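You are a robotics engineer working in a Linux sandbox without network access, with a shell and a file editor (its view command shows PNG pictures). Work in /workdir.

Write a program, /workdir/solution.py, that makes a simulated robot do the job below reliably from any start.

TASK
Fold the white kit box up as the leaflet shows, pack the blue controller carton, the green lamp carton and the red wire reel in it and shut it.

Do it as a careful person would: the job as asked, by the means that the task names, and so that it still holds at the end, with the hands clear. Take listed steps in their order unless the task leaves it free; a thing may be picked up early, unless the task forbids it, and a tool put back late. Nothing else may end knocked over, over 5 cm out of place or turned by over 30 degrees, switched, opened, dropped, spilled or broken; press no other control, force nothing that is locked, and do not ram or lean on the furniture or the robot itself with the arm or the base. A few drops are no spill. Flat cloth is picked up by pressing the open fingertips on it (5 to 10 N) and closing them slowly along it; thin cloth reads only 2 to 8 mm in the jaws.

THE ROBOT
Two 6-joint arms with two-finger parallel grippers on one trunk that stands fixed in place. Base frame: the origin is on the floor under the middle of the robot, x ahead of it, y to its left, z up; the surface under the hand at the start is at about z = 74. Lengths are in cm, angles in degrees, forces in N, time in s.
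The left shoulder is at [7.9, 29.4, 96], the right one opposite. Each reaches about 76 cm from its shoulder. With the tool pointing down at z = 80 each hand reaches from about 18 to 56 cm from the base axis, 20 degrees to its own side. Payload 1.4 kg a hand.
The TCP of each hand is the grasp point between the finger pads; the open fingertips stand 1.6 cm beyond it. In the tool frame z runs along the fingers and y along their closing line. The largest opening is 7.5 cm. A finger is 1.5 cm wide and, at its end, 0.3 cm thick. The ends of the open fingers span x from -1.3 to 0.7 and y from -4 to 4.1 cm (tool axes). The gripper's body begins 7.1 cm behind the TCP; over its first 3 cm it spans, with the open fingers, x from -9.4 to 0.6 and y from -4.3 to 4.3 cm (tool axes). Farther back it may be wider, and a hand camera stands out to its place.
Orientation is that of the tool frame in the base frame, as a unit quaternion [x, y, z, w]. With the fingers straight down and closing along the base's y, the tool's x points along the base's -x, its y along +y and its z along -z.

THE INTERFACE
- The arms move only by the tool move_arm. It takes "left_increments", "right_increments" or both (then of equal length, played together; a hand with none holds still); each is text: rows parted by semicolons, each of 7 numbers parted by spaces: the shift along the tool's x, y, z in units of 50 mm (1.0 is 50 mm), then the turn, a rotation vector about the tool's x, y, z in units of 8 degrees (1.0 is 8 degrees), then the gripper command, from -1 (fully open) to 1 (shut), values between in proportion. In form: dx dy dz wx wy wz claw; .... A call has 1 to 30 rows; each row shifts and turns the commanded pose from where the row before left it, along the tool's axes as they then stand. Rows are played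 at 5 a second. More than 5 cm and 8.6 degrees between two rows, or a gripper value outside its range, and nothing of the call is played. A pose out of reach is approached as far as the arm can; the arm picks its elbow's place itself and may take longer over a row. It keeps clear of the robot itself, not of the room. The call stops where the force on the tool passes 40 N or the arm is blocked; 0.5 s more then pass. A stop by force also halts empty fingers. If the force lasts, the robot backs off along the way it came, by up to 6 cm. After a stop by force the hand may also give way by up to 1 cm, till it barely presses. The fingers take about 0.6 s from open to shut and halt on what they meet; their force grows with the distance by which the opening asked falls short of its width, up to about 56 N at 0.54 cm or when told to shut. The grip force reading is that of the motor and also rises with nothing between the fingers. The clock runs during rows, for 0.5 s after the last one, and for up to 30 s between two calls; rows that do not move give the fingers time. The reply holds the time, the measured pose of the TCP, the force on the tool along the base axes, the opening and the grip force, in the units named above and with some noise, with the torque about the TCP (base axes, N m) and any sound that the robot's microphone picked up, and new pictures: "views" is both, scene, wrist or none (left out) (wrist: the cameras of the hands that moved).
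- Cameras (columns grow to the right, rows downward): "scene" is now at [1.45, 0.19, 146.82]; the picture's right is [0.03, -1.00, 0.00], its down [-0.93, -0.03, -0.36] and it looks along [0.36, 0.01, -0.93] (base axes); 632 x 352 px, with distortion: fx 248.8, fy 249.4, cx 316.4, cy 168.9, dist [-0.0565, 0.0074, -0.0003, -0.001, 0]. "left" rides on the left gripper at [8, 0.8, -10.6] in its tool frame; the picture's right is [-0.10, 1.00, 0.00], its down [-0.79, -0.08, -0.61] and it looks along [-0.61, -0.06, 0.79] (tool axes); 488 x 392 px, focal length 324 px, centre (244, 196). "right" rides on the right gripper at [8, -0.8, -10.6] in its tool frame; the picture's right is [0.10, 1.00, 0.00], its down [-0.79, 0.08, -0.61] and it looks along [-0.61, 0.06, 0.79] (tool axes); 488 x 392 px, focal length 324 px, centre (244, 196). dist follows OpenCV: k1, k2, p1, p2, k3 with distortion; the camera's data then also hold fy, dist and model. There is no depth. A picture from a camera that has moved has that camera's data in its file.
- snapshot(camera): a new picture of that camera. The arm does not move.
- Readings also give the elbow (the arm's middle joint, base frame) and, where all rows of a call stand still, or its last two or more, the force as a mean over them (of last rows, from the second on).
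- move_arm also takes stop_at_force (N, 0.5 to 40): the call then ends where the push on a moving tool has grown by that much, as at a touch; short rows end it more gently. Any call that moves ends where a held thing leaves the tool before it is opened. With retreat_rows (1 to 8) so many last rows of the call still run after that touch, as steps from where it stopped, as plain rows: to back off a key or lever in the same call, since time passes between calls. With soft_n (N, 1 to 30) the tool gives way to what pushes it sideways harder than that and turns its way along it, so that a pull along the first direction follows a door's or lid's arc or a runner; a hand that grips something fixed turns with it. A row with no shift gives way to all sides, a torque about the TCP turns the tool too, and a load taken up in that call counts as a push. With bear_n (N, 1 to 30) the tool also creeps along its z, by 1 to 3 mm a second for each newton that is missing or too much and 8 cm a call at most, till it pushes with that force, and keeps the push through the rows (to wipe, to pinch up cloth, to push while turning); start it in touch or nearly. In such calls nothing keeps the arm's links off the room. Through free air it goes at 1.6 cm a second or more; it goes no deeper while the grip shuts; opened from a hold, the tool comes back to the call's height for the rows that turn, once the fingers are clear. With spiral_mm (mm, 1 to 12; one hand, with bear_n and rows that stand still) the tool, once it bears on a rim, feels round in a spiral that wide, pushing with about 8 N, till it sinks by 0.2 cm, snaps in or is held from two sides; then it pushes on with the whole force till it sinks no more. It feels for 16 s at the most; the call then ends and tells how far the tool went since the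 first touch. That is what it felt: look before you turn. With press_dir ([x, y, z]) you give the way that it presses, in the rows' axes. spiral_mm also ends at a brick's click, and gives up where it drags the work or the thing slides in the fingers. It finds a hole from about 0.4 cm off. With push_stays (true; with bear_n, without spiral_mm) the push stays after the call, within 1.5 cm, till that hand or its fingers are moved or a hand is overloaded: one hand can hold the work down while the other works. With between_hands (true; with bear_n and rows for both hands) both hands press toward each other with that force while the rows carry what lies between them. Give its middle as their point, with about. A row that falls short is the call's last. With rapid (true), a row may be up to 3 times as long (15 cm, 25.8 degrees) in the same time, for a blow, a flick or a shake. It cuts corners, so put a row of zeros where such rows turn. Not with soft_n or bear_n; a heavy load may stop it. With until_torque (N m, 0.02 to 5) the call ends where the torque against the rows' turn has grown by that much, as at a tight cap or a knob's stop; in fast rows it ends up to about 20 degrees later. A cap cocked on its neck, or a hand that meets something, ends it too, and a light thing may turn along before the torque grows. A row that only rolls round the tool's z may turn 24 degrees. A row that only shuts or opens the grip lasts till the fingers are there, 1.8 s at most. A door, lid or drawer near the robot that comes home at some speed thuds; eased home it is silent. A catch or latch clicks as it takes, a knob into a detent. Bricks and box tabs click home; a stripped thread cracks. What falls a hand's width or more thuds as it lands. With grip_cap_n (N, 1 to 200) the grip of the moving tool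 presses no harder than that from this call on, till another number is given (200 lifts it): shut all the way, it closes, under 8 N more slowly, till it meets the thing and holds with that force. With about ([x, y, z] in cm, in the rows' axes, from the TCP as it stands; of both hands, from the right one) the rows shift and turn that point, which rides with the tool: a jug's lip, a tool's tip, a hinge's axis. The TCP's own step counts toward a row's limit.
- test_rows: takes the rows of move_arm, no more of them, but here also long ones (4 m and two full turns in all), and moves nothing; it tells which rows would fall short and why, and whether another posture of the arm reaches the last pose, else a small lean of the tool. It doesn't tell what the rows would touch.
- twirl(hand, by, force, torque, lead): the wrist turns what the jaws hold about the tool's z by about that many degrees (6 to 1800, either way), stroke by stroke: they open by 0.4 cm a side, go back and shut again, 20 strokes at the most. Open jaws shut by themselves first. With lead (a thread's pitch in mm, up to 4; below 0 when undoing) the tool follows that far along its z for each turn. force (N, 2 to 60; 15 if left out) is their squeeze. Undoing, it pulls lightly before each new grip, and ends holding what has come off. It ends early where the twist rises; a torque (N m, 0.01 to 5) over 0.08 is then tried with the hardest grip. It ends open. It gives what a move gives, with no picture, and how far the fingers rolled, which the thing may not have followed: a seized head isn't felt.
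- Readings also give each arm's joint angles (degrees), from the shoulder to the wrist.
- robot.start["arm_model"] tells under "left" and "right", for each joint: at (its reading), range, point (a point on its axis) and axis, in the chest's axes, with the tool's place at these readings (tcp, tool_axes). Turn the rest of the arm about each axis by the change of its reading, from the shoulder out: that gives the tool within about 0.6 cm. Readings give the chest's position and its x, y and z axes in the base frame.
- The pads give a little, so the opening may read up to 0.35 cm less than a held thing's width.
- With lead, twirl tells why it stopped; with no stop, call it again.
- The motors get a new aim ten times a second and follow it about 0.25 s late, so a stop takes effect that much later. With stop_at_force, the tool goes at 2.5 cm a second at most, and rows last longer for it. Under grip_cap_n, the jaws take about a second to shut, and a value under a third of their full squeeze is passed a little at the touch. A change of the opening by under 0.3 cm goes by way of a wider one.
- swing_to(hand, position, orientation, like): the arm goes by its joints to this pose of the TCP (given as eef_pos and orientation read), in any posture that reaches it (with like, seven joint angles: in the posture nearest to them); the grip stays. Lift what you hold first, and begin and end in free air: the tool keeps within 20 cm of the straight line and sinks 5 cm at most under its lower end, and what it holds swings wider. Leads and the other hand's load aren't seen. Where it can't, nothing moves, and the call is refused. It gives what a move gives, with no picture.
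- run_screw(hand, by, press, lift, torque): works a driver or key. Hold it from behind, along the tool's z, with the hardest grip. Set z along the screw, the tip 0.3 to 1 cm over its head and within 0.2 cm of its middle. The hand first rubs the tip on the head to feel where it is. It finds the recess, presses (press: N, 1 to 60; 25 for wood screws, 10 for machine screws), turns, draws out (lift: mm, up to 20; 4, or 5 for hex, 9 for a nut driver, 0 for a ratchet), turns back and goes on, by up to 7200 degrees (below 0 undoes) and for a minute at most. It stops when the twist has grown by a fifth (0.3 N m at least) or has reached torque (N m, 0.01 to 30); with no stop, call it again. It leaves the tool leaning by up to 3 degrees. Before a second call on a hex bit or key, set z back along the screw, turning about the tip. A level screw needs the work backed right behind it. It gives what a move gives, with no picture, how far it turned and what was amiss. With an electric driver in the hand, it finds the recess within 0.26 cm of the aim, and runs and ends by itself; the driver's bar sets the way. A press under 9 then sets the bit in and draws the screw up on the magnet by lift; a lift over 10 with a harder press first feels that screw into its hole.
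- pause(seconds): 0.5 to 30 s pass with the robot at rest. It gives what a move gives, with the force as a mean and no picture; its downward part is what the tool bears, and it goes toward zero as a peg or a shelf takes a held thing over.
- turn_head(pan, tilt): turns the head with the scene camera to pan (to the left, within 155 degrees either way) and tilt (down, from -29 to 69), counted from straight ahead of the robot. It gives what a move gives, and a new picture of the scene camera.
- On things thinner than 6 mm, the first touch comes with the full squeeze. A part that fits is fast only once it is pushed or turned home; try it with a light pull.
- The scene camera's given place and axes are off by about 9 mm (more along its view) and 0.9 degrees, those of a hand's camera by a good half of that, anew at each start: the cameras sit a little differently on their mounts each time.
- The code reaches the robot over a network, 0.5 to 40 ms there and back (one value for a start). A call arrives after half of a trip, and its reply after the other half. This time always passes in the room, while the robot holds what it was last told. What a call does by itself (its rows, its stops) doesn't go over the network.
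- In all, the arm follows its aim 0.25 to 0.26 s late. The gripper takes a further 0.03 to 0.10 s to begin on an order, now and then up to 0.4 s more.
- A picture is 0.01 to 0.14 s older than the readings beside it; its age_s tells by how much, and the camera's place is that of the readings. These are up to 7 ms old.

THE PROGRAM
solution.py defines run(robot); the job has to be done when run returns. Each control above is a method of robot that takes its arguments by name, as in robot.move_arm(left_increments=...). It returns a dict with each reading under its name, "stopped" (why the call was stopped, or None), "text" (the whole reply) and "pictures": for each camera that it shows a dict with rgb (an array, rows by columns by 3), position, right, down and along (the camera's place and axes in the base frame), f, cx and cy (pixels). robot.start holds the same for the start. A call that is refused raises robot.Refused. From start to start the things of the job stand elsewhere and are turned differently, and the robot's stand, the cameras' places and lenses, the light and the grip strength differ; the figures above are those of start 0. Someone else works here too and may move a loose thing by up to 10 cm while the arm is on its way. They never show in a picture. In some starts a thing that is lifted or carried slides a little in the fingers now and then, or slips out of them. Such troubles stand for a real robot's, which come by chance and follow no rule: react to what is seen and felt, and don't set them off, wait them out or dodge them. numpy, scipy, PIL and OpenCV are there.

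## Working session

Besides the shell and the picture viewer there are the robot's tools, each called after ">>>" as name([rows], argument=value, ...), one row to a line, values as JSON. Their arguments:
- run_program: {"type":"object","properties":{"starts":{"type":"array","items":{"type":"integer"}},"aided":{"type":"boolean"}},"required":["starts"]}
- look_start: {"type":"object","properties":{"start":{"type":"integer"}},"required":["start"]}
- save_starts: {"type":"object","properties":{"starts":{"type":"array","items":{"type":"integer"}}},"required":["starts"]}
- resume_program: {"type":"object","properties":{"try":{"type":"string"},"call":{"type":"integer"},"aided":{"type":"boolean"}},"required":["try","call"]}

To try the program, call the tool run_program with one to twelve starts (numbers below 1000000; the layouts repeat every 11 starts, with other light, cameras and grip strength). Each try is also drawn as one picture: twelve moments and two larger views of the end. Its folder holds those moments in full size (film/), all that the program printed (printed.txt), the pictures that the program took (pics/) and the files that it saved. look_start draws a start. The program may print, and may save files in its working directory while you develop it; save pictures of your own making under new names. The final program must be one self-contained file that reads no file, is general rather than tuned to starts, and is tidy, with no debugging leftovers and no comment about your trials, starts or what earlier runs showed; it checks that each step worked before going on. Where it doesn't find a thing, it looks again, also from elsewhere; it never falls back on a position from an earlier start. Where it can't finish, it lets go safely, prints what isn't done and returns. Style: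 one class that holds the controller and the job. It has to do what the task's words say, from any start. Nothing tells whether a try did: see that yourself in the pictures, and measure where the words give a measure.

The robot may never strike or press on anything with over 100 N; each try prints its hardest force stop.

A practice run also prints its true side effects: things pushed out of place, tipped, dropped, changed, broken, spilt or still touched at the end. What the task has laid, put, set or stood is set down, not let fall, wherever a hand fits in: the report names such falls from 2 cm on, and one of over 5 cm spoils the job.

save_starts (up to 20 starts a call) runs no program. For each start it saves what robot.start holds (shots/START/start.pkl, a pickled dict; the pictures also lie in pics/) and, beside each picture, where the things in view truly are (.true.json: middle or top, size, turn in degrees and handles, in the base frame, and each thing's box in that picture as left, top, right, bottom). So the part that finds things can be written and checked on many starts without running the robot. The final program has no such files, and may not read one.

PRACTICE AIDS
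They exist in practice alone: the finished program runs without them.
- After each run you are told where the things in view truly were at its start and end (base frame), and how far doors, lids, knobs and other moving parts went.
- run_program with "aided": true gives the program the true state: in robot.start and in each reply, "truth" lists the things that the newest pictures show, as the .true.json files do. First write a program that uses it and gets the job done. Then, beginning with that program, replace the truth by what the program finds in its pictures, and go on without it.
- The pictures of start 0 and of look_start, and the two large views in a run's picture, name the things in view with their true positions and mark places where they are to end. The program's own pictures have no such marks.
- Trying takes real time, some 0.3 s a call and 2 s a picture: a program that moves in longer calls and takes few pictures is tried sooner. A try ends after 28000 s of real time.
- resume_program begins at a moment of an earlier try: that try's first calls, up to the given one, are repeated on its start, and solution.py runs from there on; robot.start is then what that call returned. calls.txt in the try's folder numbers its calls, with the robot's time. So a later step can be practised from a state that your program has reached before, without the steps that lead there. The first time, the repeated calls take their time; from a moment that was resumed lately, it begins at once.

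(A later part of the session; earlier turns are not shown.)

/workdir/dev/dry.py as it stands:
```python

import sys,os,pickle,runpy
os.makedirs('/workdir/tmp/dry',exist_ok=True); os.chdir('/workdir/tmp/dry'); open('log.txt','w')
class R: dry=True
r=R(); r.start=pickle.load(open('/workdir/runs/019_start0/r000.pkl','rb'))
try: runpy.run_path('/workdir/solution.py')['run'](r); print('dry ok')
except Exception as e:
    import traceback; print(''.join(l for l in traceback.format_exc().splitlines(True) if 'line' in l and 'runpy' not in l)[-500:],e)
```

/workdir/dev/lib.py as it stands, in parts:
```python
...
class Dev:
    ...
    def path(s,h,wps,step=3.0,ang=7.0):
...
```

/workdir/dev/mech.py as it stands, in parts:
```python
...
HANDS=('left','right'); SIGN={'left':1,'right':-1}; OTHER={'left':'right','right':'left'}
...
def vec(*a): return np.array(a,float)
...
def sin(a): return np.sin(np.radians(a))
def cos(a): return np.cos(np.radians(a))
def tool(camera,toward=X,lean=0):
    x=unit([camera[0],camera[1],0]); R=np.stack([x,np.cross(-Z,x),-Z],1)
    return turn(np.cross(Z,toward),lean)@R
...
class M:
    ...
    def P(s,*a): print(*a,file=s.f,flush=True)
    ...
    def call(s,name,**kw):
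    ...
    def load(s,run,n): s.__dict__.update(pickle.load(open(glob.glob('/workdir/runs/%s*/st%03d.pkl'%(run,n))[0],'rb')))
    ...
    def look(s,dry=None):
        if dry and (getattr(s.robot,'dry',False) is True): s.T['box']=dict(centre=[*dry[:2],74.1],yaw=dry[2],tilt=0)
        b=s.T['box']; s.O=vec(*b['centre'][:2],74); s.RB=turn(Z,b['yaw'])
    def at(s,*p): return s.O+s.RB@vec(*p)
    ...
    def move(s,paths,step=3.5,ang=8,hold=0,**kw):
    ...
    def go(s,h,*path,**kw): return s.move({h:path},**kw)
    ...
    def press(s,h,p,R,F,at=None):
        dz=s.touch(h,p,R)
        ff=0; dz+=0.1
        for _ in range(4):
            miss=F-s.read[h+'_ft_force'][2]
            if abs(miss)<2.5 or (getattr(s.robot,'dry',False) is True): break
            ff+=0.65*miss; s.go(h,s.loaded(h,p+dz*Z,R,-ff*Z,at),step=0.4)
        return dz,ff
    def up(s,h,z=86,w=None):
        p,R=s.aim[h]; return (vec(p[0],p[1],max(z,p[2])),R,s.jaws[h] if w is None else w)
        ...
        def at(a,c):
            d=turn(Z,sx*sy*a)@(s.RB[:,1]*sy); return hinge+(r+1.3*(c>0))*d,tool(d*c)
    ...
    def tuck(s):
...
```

View /workdir/tmp/a.png

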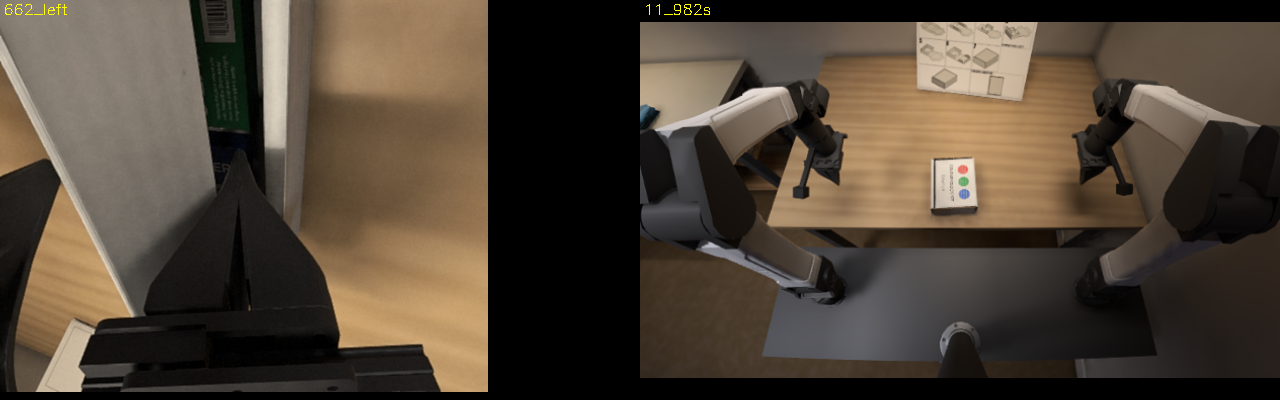

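```bash
cd /workdir
python3 - <<'E'
import pickle,glob,cv2,numpy as np
ims=[]
for k in range(11):
    d=pickle.load(open(f'/workdir/shots/{k}/start.pkl','rb')); P=d['pictures']
    a=cv2.resize(P['scene']['rgb'],(421,235),interpolation=cv2.INTER_AREA); b=cv2.resize(P['left']['rgb'],(146,117),interpolation=cv2.INTER_AREA); c=cv2.resize(P['right']['rgb'],(146,118),interpolation=cv2.INTER_AREA)
    ims.append(np.hstack([a,np.vstack([b,c])]))
ims.append(ims[0]*0)
cv2.imwrite('/workdir/tmp/a.png',np.vstack([np.hstack(ims[i:i+3]) for i in range(0,12,3)])[:,:,::-1])
print({k:v for k,v in P['left'].items() if k!='rgb'}); print({k:v for k,v in P['scene'].items() if k!='rgb'})
d=pickle.load(open('/workdir/runs/019_start0/r000.pkl','rb'))
for t in d['truth']: print(t['name'],t.get('size'))
E
```

```text
{'position': array([ 19.33,   1.81, 105.98]), 'right': array([ 0.1077,  0.9942, -0.0023]), 'down': array([ 0.7814, -0.0833,  0.6185]), 'along': array([ 0.6146, -0.0684, -0.7859]), 'f': 323.8, 'cx': 244.0, 'cy': 196.0, 'age_s': 0.016}
{'position': array([  1.88,   0.8 , 147.17]), 'right': array([ 0.1228, -0.9924,  0.    ]), 'down': array([-0.9036, -0.1118, -0.4136]), 'along': array([ 0.4105,  0.0508, -0.9105]), 'f': 310.7, 'cx': 316.4, 'cy': 168.9, 'fy': 311.5, 'dist': array([-0.0565,  0.0074, -0.0003, -0.001 ,  0.    ]), 'model': 'radial', 'age_s': 0.014}
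white kit box [17.3, 13.3, 0.3]
blue controller carton [7.6, 5.2, 1.8]
white kit box inside [14.6, 9.6]
green lamp carton [7.0, 3.8, 1.8]
red wire reel [4.8, 4.8, 1.8]
white kit box left side None
white kit box left front ear None
white kit box left back ear None
white kit box front wall None
white kit box wall top None
white kit box back wall None
white kit box inner wall None
white kit box left lid wing None
white kit box lid None
white kit box right side None
white kit box right front ear None
```

View /workdir/tmp/a.png

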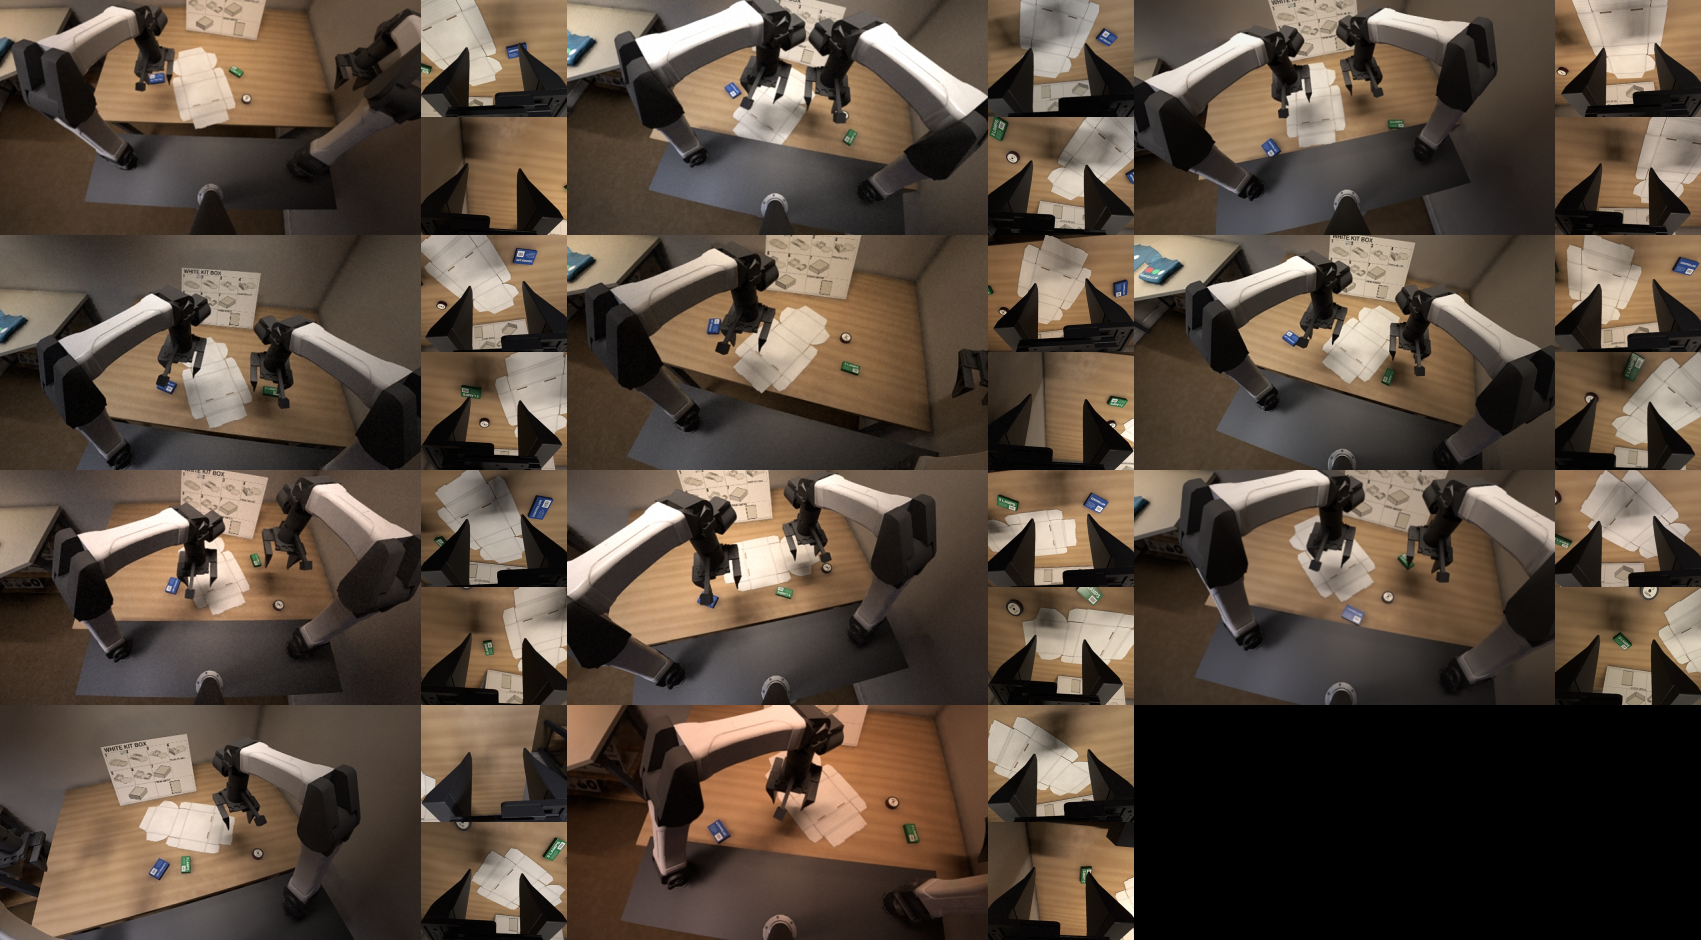

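```bash
cd /workdir; cat > solution.py <<'E'
import sys; sys.path.insert(0,'/workdir/dev')
from mech import *
def run(robot):
    s=M(robot); s.look()
    s.move({h:[(vec(30,SIGN[h]*34,92),tool(-X))] for h in HANDS}); s.call('turn_head',pan=0,tilt=60)
    for h in HANDS:
        g=SIGN[h]; o=Y*g
        for k,(x,y,z,cam,lean,w) in enumerate([(34,12,88,180,0,7.5),(34,12,79,180,0,5),(42,8,79,180,0,3),(46,14,79,180,0,0),(28,4,79,180,0,0),(36,0,79,180,25,0),(36,-6,79,180,25,0),(36,14,78,180,42,0),(30,14,78,180,42,7.5),(40,8,82,180,-12,3),
                (40,4,81,180-60*g,0,3),(42,6,81,180-100*g,0,3),(40,12,81,180-140*g,0,3),(36,10,81,180-70*g,0,7.5),(34,10,81,180+40*g,0,3),(26,10,84,180,0,3),(46,0,79,180,25,0),(34,12,88,180,0,0)]):
            R=tool((cos(cam),sin(cam)),o,lean); p=vec(x,y*g,z)
            try: s.go(h,(p,R,w),hold=2,views='wrist')
            except Trouble as e: s.P(k,e)
        p=s.at(0,0,0.3); R=tool(-X,o,25); s.go(h,(p+3*Z,R,0),hold=2,views='wrist'); s.press(h,p,R,26); s.go(h,s.aim[h],hold=2,views='wrist')
        s.go(h,s.up(h,84),(vec(30,g*34,92),tool(-X)))
    s.call('snapshot',camera='scene')
E
timeout 300 python3 dev/dry.py; cat tmp/dry/log.txt
```

```text
dry ok
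```

>>> run_program(starts=[0,2,14,17], aided=true)

```text
start 0: the program ran to its end; ended at 104 s after 58 calls; force stops 0; side effects: none; picture: runs/046_start0/film.png
truly, at the start (base frame, cm): white kit box middle [41.4, 5.3, 74.1], turned -72.0 degrees; blue controller carton middle [48.2, 29.4, 74.9], turned 101.0 degrees; white kit box inside top [41.6, 5.4, 74.3], turned -72.0 degrees; green lamp carton middle [53.8, -11.6, 74.9], turned 55.0 degrees; red wire reel middle [38.1, -16.1, 74.9], turned -119.0 degrees; white kit box left side middle [38.0, 16.0, 74.1], turned to -0.0 degrees (shut 90.0, open 0.0); white kit box left front ear middle [29.2, 13.2, 74.1], turned to -0.0 degrees (shut 90.0, open 0.0); white kit box left back ear middle [46.8, 18.8, 74.1], turned to 0.0 degrees (shut 90.0, open 0.0); white kit box front wall middle [32.6, 2.5, 74.1], turned to -0.0 degrees (shut 90.0, open 0.0); white kit box wall top middle [29.9, 1.7, 74.1], turned to -0.0 degrees (shut 90.0, open 0.0); white kit box back wall middle [50.2, 8.1, 74.1], turned to -0.0 degrees (shut 90.0, open 0.0); white kit box inner wall middle [27.1, 0.8, 74.1], turned to -0.0 degrees (shut 90.0, open 0.0); white kit box left lid wing middle [55.7, 20.4, 74.1], turned to 0.0 degrees (shut 90.0, open 0.0); white kit box lid middle [58.5, 10.7, 74.1], turned to -0.0 degrees (shut 90.0, open 0.0); white kit box right side middle [44.8, -5.4, 74.1], turned to -0.0 degrees (shut 90.0, open 0.0); white kit box right front ear middle [36.0, -8.2, 74.1], turned to -0.0 degrees (shut 90.0, open 0.0)
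truly, at the end (base frame, cm): white kit box middle [41.3, 5.3, 74.2], turned -73.0 degrees; blue controller carton middle [48.2, 29.4, 74.9], turned 101.0 degrees; white kit box inside top [41.5, 5.4, 74.3], turned -73.0 degrees; green lamp carton middle [53.8, -11.6, 74.9], turned 55.0 degrees; red wire reel middle [38.1, -16.1, 74.9], turned -119.0 degrees; white kit box left side middle [38.0, 16.0, 74.2], turned to 0.0 degrees (shut 90.0, open 0.0); white kit box left front ear middle [29.2, 13.2, 74.2], turned to -0.0 degrees (shut 90.0, open 0.0); white kit box left back ear middle [46.7, 18.8, 74.2], turned to 0.0 degrees (shut 90.0, open 0.0); white kit box right front ear middle [35.9, -8.1, 74.2], turned to -0.0 degrees (shut 90.0, open 0.0); white kit box left lid wing middle [55.7, 20.4, 74.2], turned to 0.0 degrees (shut 90.0, open 0.0); white kit box front wall middle [32.5, 2.6, 74.2], turned to 0.0 degrees (shut 90.0, open 0.0); white kit box right side middle [44.7, -5.4, 74.2], turned to 0.0 degrees (shut 90.0, open 0.0); white kit box wall top middle [29.8, 1.7, 74.2], turned to -0.0 degrees (shut 90.0, open 0.0); white kit box back wall middle [50.1, 8.1, 74.2], turned to -0.0 degrees (shut 90.0, open 0.0); white kit box inner wall middle [27.1, 0.8, 74.2], turned to -0.0 degrees (shut 90.0, open 0.0); white kit box lid middle [58.4, 10.7, 74.2], turned to -0.0 degrees (shut 90.0, open 0.0)
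truly, parts that move: white kit box left side turns from 90 (shut) to 0 (open) degrees: -0 at the start, -0 to -0 on the way, 0 at the end; white kit box left front ear turns from 90 (shut) to 0 (open) degrees: -0 at the start, -0 to -0 on the way, -0 at the end; white kit box left back ear turns from 90 (shut) to 0 (open) degrees: 0 at the start, 0 to 0 on the way, 0 at the end; white kit box front wall turns from 90 (shut) to 0 (open) degrees: -0 at the start, -0 to -0 on the way, 0 at the end; white kit box wall top turns from 90 (shut) to 0 (open) degrees: -0 at the start, -0 to -0 on the way, -0 at the end; white kit box back wall turns from 90 (shut) to 0 (open) degrees: -0 at the start, -0 to 0.1 on the way, -0 at the end; white kit box inner wall turns from 90 (shut) to 0 (open) degrees: -0 at the start, -0 to -0 on the way, -0 at the end; white kit box left lid wing turns from 90 (shut) to 0 (open) degrees: 0 at the start, 0 to 0 on the way, 0 at the end

start 2: the program ran to its end; ended at 106 s after 59 calls; force stops 0; side effects: none; picture: runs/046_start2/film.png
truly, at the start (base frame, cm): white kit box middle [37.2, 7.1, 74.1], turned -94.0 degrees; blue controller carton middle [22.4, 28.5, 74.9], turned -149.0 degrees; white kit box inside top [37.4, 7.1, 74.3], turned -94.0 degrees; green lamp carton middle [21.4, -28.6, 74.9], turned -104.0 degrees; red wire reel middle [54.5, -27.0, 74.9], turned -81.0 degrees; white kit box front wall middle [28.0, 7.7, 74.1], turned to -0.0 degrees (shut 90.0, open 0.0); white kit box wall top middle [25.1, 7.8, 74.1], turned to -0.0 degrees (shut 90.0, open 0.0); white kit box left front ear middle [28.7, 18.8, 74.1], turned to -0.0 degrees (shut 90.0, open 0.0); white kit box inner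 wall middle [22.3, 8.0, 74.1], turned to -0.0 degrees (shut 90.0, open 0.0); white kit box right front ear middle [27.3, -3.5, 74.1], turned to -0.0 degrees (shut 90.0, open 0.0); white kit box right side middle [36.5, -4.1, 74.1], turned to -0.0 degrees (shut 90.0, open 0.0); white kit box left side middle [37.9, 18.3, 74.1], turned to -0.0 degrees (shut 90.0, open 0.0); white kit box back wall middle [46.4, 6.5, 74.1], turned to -0.0 degrees (shut 90.0, open 0.0); white kit box right back ear middle [45.7, -4.7, 74.1], turned to 0.0 degrees (shut 90.0, open 0.0); white kit box left back ear middle [47.1, 17.7, 74.1], turned to 0.0 degrees (shut 90.0, open 0.0); white kit box lid middle [55.1, 6.0, 74.1], turned to -0.0 degrees (shut 90.0, open 0.0)
truly, at the end (base frame, cm): white kit box middle [37.1, 7.1, 74.2], turned -93.0 degrees; blue controller carton middle [22.4, 28.5, 74.9], turned -149.0 degrees; white kit box inside top [37.2, 7.1, 74.3], turned -93.0 degrees; green lamp carton middle [21.4, -28.6, 74.9], turned -104.0 degrees; red wire reel middle [54.5, -27.0, 74.9], turned -81.0 degrees; white kit box left front ear middle [28.5, 18.8, 74.2], turned to -0.0 degrees (shut 90.0, open 0.0); white kit box left side middle [37.7, 18.3, 74.2], turned to 0.0 degrees (shut 90.0, open 0.0); white kit box left back ear middle [46.9, 17.7, 74.2], turned to 0.1 degrees (shut 90.0, open 0.0); white kit box front wall middle [27.9, 7.6, 74.2], turned to -0.0 degrees (shut 90.0, open 0.0); white kit box wall top middle [25.0, 7.8, 74.2], turned to -0.0 degrees (shut 90.0, open 0.0); white kit box inner wall middle [22.1, 8.0, 74.2], turned to -0.0 degrees (shut 90.0, open 0.0); white kit box right side middle [36.4, -4.1, 74.2], turned to 0.0 degrees (shut 90.0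, open 0.0); white kit box right front ear middle [27.1, -3.5, 74.2], turned to 0.0 degrees (shut 90.0, open 0.0); white kit box left lid wing middle [55.9, 16.0, 74.2], turned to 0.0 degrees (shut 90.0, open 0.0); white kit box back wall middle [46.3, 6.5, 74.2], turned to 0.0 degrees (shut 90.0, open 0.0); white kit box right back ear middle [45.5, -4.7, 74.2], turned to 0.1 degrees (shut 90.0, open 0.0)
truly, parts that move: white kit box front wall turns from 90 (shut) to 0 (open) degrees: -0 at the start, -0 to -0 on the way, -0 at the end; white kit box wall top turns from 90 (shut) to 0 (open) degrees: -0 at the start, -0 to -0 on the way, -0 at the end; white kit box left front ear turns from 90 (shut) to 0 (open) degrees: -0 at the start, -0 to -0 on the way, -0 at the end; white kit box inner wall turns from 90 (shut) to 0 (open) degrees: -0 at the start, -0 to -0 on the way, -0 at the end; white kit box right front ear turns from 90 (shut) to 0 (open) degrees: -0 at the start, -0 to -0 on the way, 0 at the end; white kit box right side turns from 90 (shut) to 0 (open) degrees: -0 at the start, -0 to -0 on the way, 0 at the end; white kit box left side turns from 90 (shut) to 0 (open) degrees: -0 at the start, -0 to -0 on the way, 0 at the end; white kit box back wall turns from 90 (shut) to 0 (open) degrees: -0 at the start, -0 to 0.1 on the way, 0 at the end

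start 14: the program ran to its end; ended at 103 s after 57 calls; force stops 0; side effects: none; picture: runs/046_start14/film.png
truly, at the start (base frame, cm): white kit box middle [40.3, 4.3, 74.1], turned -65.0 degrees; blue controller carton middle [36.7, 26.3, 74.9], turned -105.0 degrees; white kit box inside top [40.5, 4.4, 74.3], turned -65.0 degrees; green lamp carton middle [39.8, -20.7, 74.9], turned -94.0 degrees; red wire reel middle [55.1, -15.4, 74.9], turned -40.0 degrees; white kit box right front ear middle [36.6, -9.7, 74.1], turned to -0.0 degrees (shut 90.0, open 0.0); white kit box inner wall middle [26.8, -1.9, 74.1], turned to -0.0 degrees (shut 90.0, open 0.0); white kit box wall top middle [29.3, -0.7, 74.1], turned to -0.0 degrees (shut 90.0, open 0.0); white kit box front wall middle [32.0, 0.5, 74.1], turned to -0.0 degrees (shut 90.0, open 0.0); white kit box left front ear middle [27.2, 10.6, 74.1], turned to -0.0 degrees (shut 90.0, open 0.0); white kit box left side middle [35.6, 14.5, 74.1], turned to -0.0 degrees (shut 90.0, open 0.0); white kit box right side middle [45.0, -5.8, 74.1], turned to -0.0 degrees (shut 90.0, open 0.0); white kit box left back ear middle [44.0, 18.3, 74.1], turned to 0.0 degrees (shut 90.0, open 0.0); white kit box back wall middle [48.7, 8.2, 74.1], turned to -0.0 degrees (shut 90.0, open 0.0); white kit box right back ear middle [53.4, -2.0, 74.1], turned to 0.0 degrees (shut 90.0, open 0.0); white kit box left lid wing middle [52.7, 21.1, 74.1], turned to 0.0 degrees (shut 90.0, open 0.0)
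truly, at the end (base frame, cm): white kit box middle [40.3, 4.4, 74.1], turned -65.0 degrees; blue controller carton middle [36.7, 26.3, 74.9], turned -105.0 degrees; white kit box inside top [40.4, 4.5, 74.3], turned -65.0 degrees; green lamp carton middle [39.8, -20.7, 74.9], turned -94.0 degrees; red wire reel middle [55.1, -15.4, 74.9], turned -40.0 degrees; white kit box left side middle [35.6, 14.6, 74.2], turned to 0.0 degrees (shut 90.0, open 0.0); white kit box left back ear middle [43.9, 18.4, 74.2], turned to 0.0 degrees (shut 90.0, open 0.0); white kit box left front ear middle [27.2, 10.7, 74.2], turned to -0.0 degrees (shut 90.0, open 0.0); white kit box right front ear middle [36.6, -9.7, 74.2], turned to -0.0 degrees (shut 90.0, open 0.0); white kit box left lid wing middle [52.6, 21.2, 74.2], turned to 0.0 degrees (shut 90.0, open 0.0); white kit box right side middle [45.0, -5.8, 74.2], turned to 0.0 degrees (shut 90.0, open 0.0); white kit box back wall middle [48.7, 8.2, 74.2], turned to 0.0 degrees (shut 90.0, open 0.0); white kit box inner wall middle [26.7, -1.9, 74.2], turned to -0.0 degrees (shut 90.0, open 0.0); white kit box wall top middle [29.3, -0.7, 74.2], turned to -0.0 degrees (shut 90.0, open 0.0); white kit box front wall middle [31.9, 0.5, 74.2], turned to 0.0 degrees (shut 90.0, open 0.0); white kit box lid middle [56.6, 11.9, 74.2], turned to -0.0 degrees (shut 90.0, open 0.0)
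truly, parts that move: white kit box right front ear turns from 90 (shut) to 0 (open) degrees: -0 at the start, -0 to -0 on the way, -0 at the end; white kit box inner wall turns from 90 (shut) to 0 (open) degrees: -0 at the start, -0 to -0 on the way, -0 at the end; white kit box wall top turns from 90 (shut) to 0 (open) degrees: -0 at the start, -0 to -0 on the way, -0 at the end; white kit box front wall turns from 90 (shut) to 0 (open) degrees: -0 at the start, -0 to -0 on the way, 0 at the end; white kit box left front ear turns from 90 (shut) to 0 (open) degrees: -0 at the start, -0 to -0 on the way, -0 at the end; white kit box left side turns from 90 (shut) to 0 (open) degrees: -0 at the start, -0 to -0 on the way, 0 at the end; white kit box right side turns from 90 (shut) to 0 (open) degrees: -0 at the start, -0 to -0 on the way, 0 at the end; white kit box left back ear turns from 90 (shut) to 0 (open) degrees: 0 at the start, 0 to 0 on the way, 0 at the end

start 17: the program ran to its end; ended at 105 s after 60 calls; force stops 0; side effects: none; picture: runs/046_start17/film.png
truly, at the start (base frame, cm): white kit box middle [40.4, -2.8, 74.1], turned -69.0 degrees; blue controller carton middle [35.5, 17.3, 74.9], turned 165.0 degrees; white kit box inside top [40.6, -2.7, 74.3], turned -69.0 degrees; green lamp carton middle [49.6, -23.9, 74.9], turned -169.0 degrees; red wire reel middle [25.4, -31.4, 74.9], turned -29.0 degrees; white kit box right front ear middle [35.8, -16.6, 74.1], turned to -0.0 degrees (shut 90.0, open 0.0); white kit box right side middle [44.4, -13.3, 74.1], turned to -0.0 degrees (shut 90.0, open 0.0); white kit box left front ear middle [27.7, 4.3, 74.1], turned to -0.0 degrees (shut 90.0, open 0.0);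 white kit box wall top middle [29.1, -7.1, 74.1], turned to -0.0 degrees (shut 90.0, open 0.0); white kit box front wall middle [31.8, -6.1, 74.1], turned to -0.0 degrees (shut 90.0, open 0.0); white kit box inner wall middle [26.4, -8.2, 74.1], turned to -0.0 degrees (shut 90.0, open 0.0); white kit box left side middle [36.4, 7.7, 74.1], turned to -0.0 degrees (shut 90.0, open 0.0); white kit box right back ear middle [53.0, -9.9, 74.1], turned to 0.0 degrees (shut 90.0, open 0.0); white kit box left back ear middle [44.9, 11.0, 74.1], turned to 0.0 degrees (shut 90.0, open 0.0); white kit box back wall middle [49.0, 0.5, 74.1], turned to -0.0 degrees (shut 90.0, open 0.0); white kit box right lid wing middle [61.0, -5.7, 74.1], turned to 0.0 degrees (shut 90.0, open 0.0)
truly, at the end (base frame, cm): white kit box middle [40.3, -2.9, 74.1], turned -69.0 degrees; blue controller carton middle [31.6, 17.4, 74.9], turned 164.0 degrees; white kit box inside top [40.5, -2.9, 74.3], turned -69.0 degrees; green lamp carton middle [49.6, -23.9, 74.9], turned -169.0 degrees; red wire reel middle [25.4, -31.4, 74.9], turned -29.0 degrees; white kit box right front ear middle [35.7, -16.7, 74.2], turned to -0.0 degrees (shut 90.0, open 0.0); white kit box right side middle [44.3, -13.4, 74.2], turned to 0.0 degrees (shut 90.0, open 0.0); white kit box inner wall middle [26.3, -8.3, 74.2], turned to -0.0 degrees (shut 90.0, open 0.0); white kit box wall top middle [29.0, -7.3, 74.2], turned to -0.0 degrees (shut 90.0, open 0.0); white kit box left side middle [36.3, 7.5, 74.2], turned to 0.0 degrees (shut 90.0, open 0.0); white kit box left back ear middle [44.8, 10.8, 74.2], turned to 0.0 degrees (shut 90.0, open 0.0); white kit box front wall middle [31.7, -6.2, 74.2], turned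 to -0.0 degrees (shut 90.0, open 0.0); white kit box left front ear middle [27.6, 4.2, 74.2], turned to -0.0 degrees (shut 90.0, open 0.0); white kit box left lid wing middle [53.7, 13.1, 74.2], turned to 0.0 degrees (shut 90.0, open 0.0); white kit box right back ear middle [52.9, -10.1, 74.2], turned to 0.1 degrees (shut 90.0, open 0.0); white kit box back wall middle [48.9, 0.4, 74.2], turned to 0.0 degrees (shut 90.0, open 0.0)
truly, parts that move: white kit box right front ear turns from 90 (shut) to 0 (open) degrees: -0 at the start, -0 to -0 on the way, -0 at the end; white kit box right side turns from 90 (shut) to 0 (open) degrees: -0 at the start, -0 to -0 on the way, 0 at the end; white kit box left front ear turns from 90 (shut) to 0 (open) degrees: -0 at the start, -0 to -0 on the way, -0 at the end; white kit box wall top turns from 90 (shut) to 0 (open) degrees: -0 at the start, -0 to -0 on the way, -0 at the end; white kit box front wall turns from 90 (shut) to 0 (open) degrees: -0 at the start, -0 to -0 on the way, -0 at the end; white kit box inner wall turns from 90 (shut) to 0 (open) degrees: -0 at the start, -0 to -0 on the way, -0 at the end; white kit box left side turns from 90 (shut) to 0 (open) degrees: -0 at the start, -0 to -0 on the way, 0 at the end; white kit box right back ear turns from 90 (shut) to 0 (open) degrees: 0 at the start, 0 to 0.1 on the way, 0.1 at the end
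```

```bash
cd /workdir; ls runs | tail -4; cat runs/04[6-9]*/log.txt; ls runs/046*/r*.pkl | wc -l
```

```text
046_start0
046_start14
046_start17
046_start2
172
```

```bash
cd /workdir; ls; ls dev; wc -l dev/*.py
```

```text
dev
pics
runs
shots
solution.py
start0
tmp
__pycache__
dry.py
lib.py
mech.py
sheet.py
    8 dev/dry.py
  173 dev/lib.py
  324 dev/mech.py
   22 dev/sheet.py
  527 total
```

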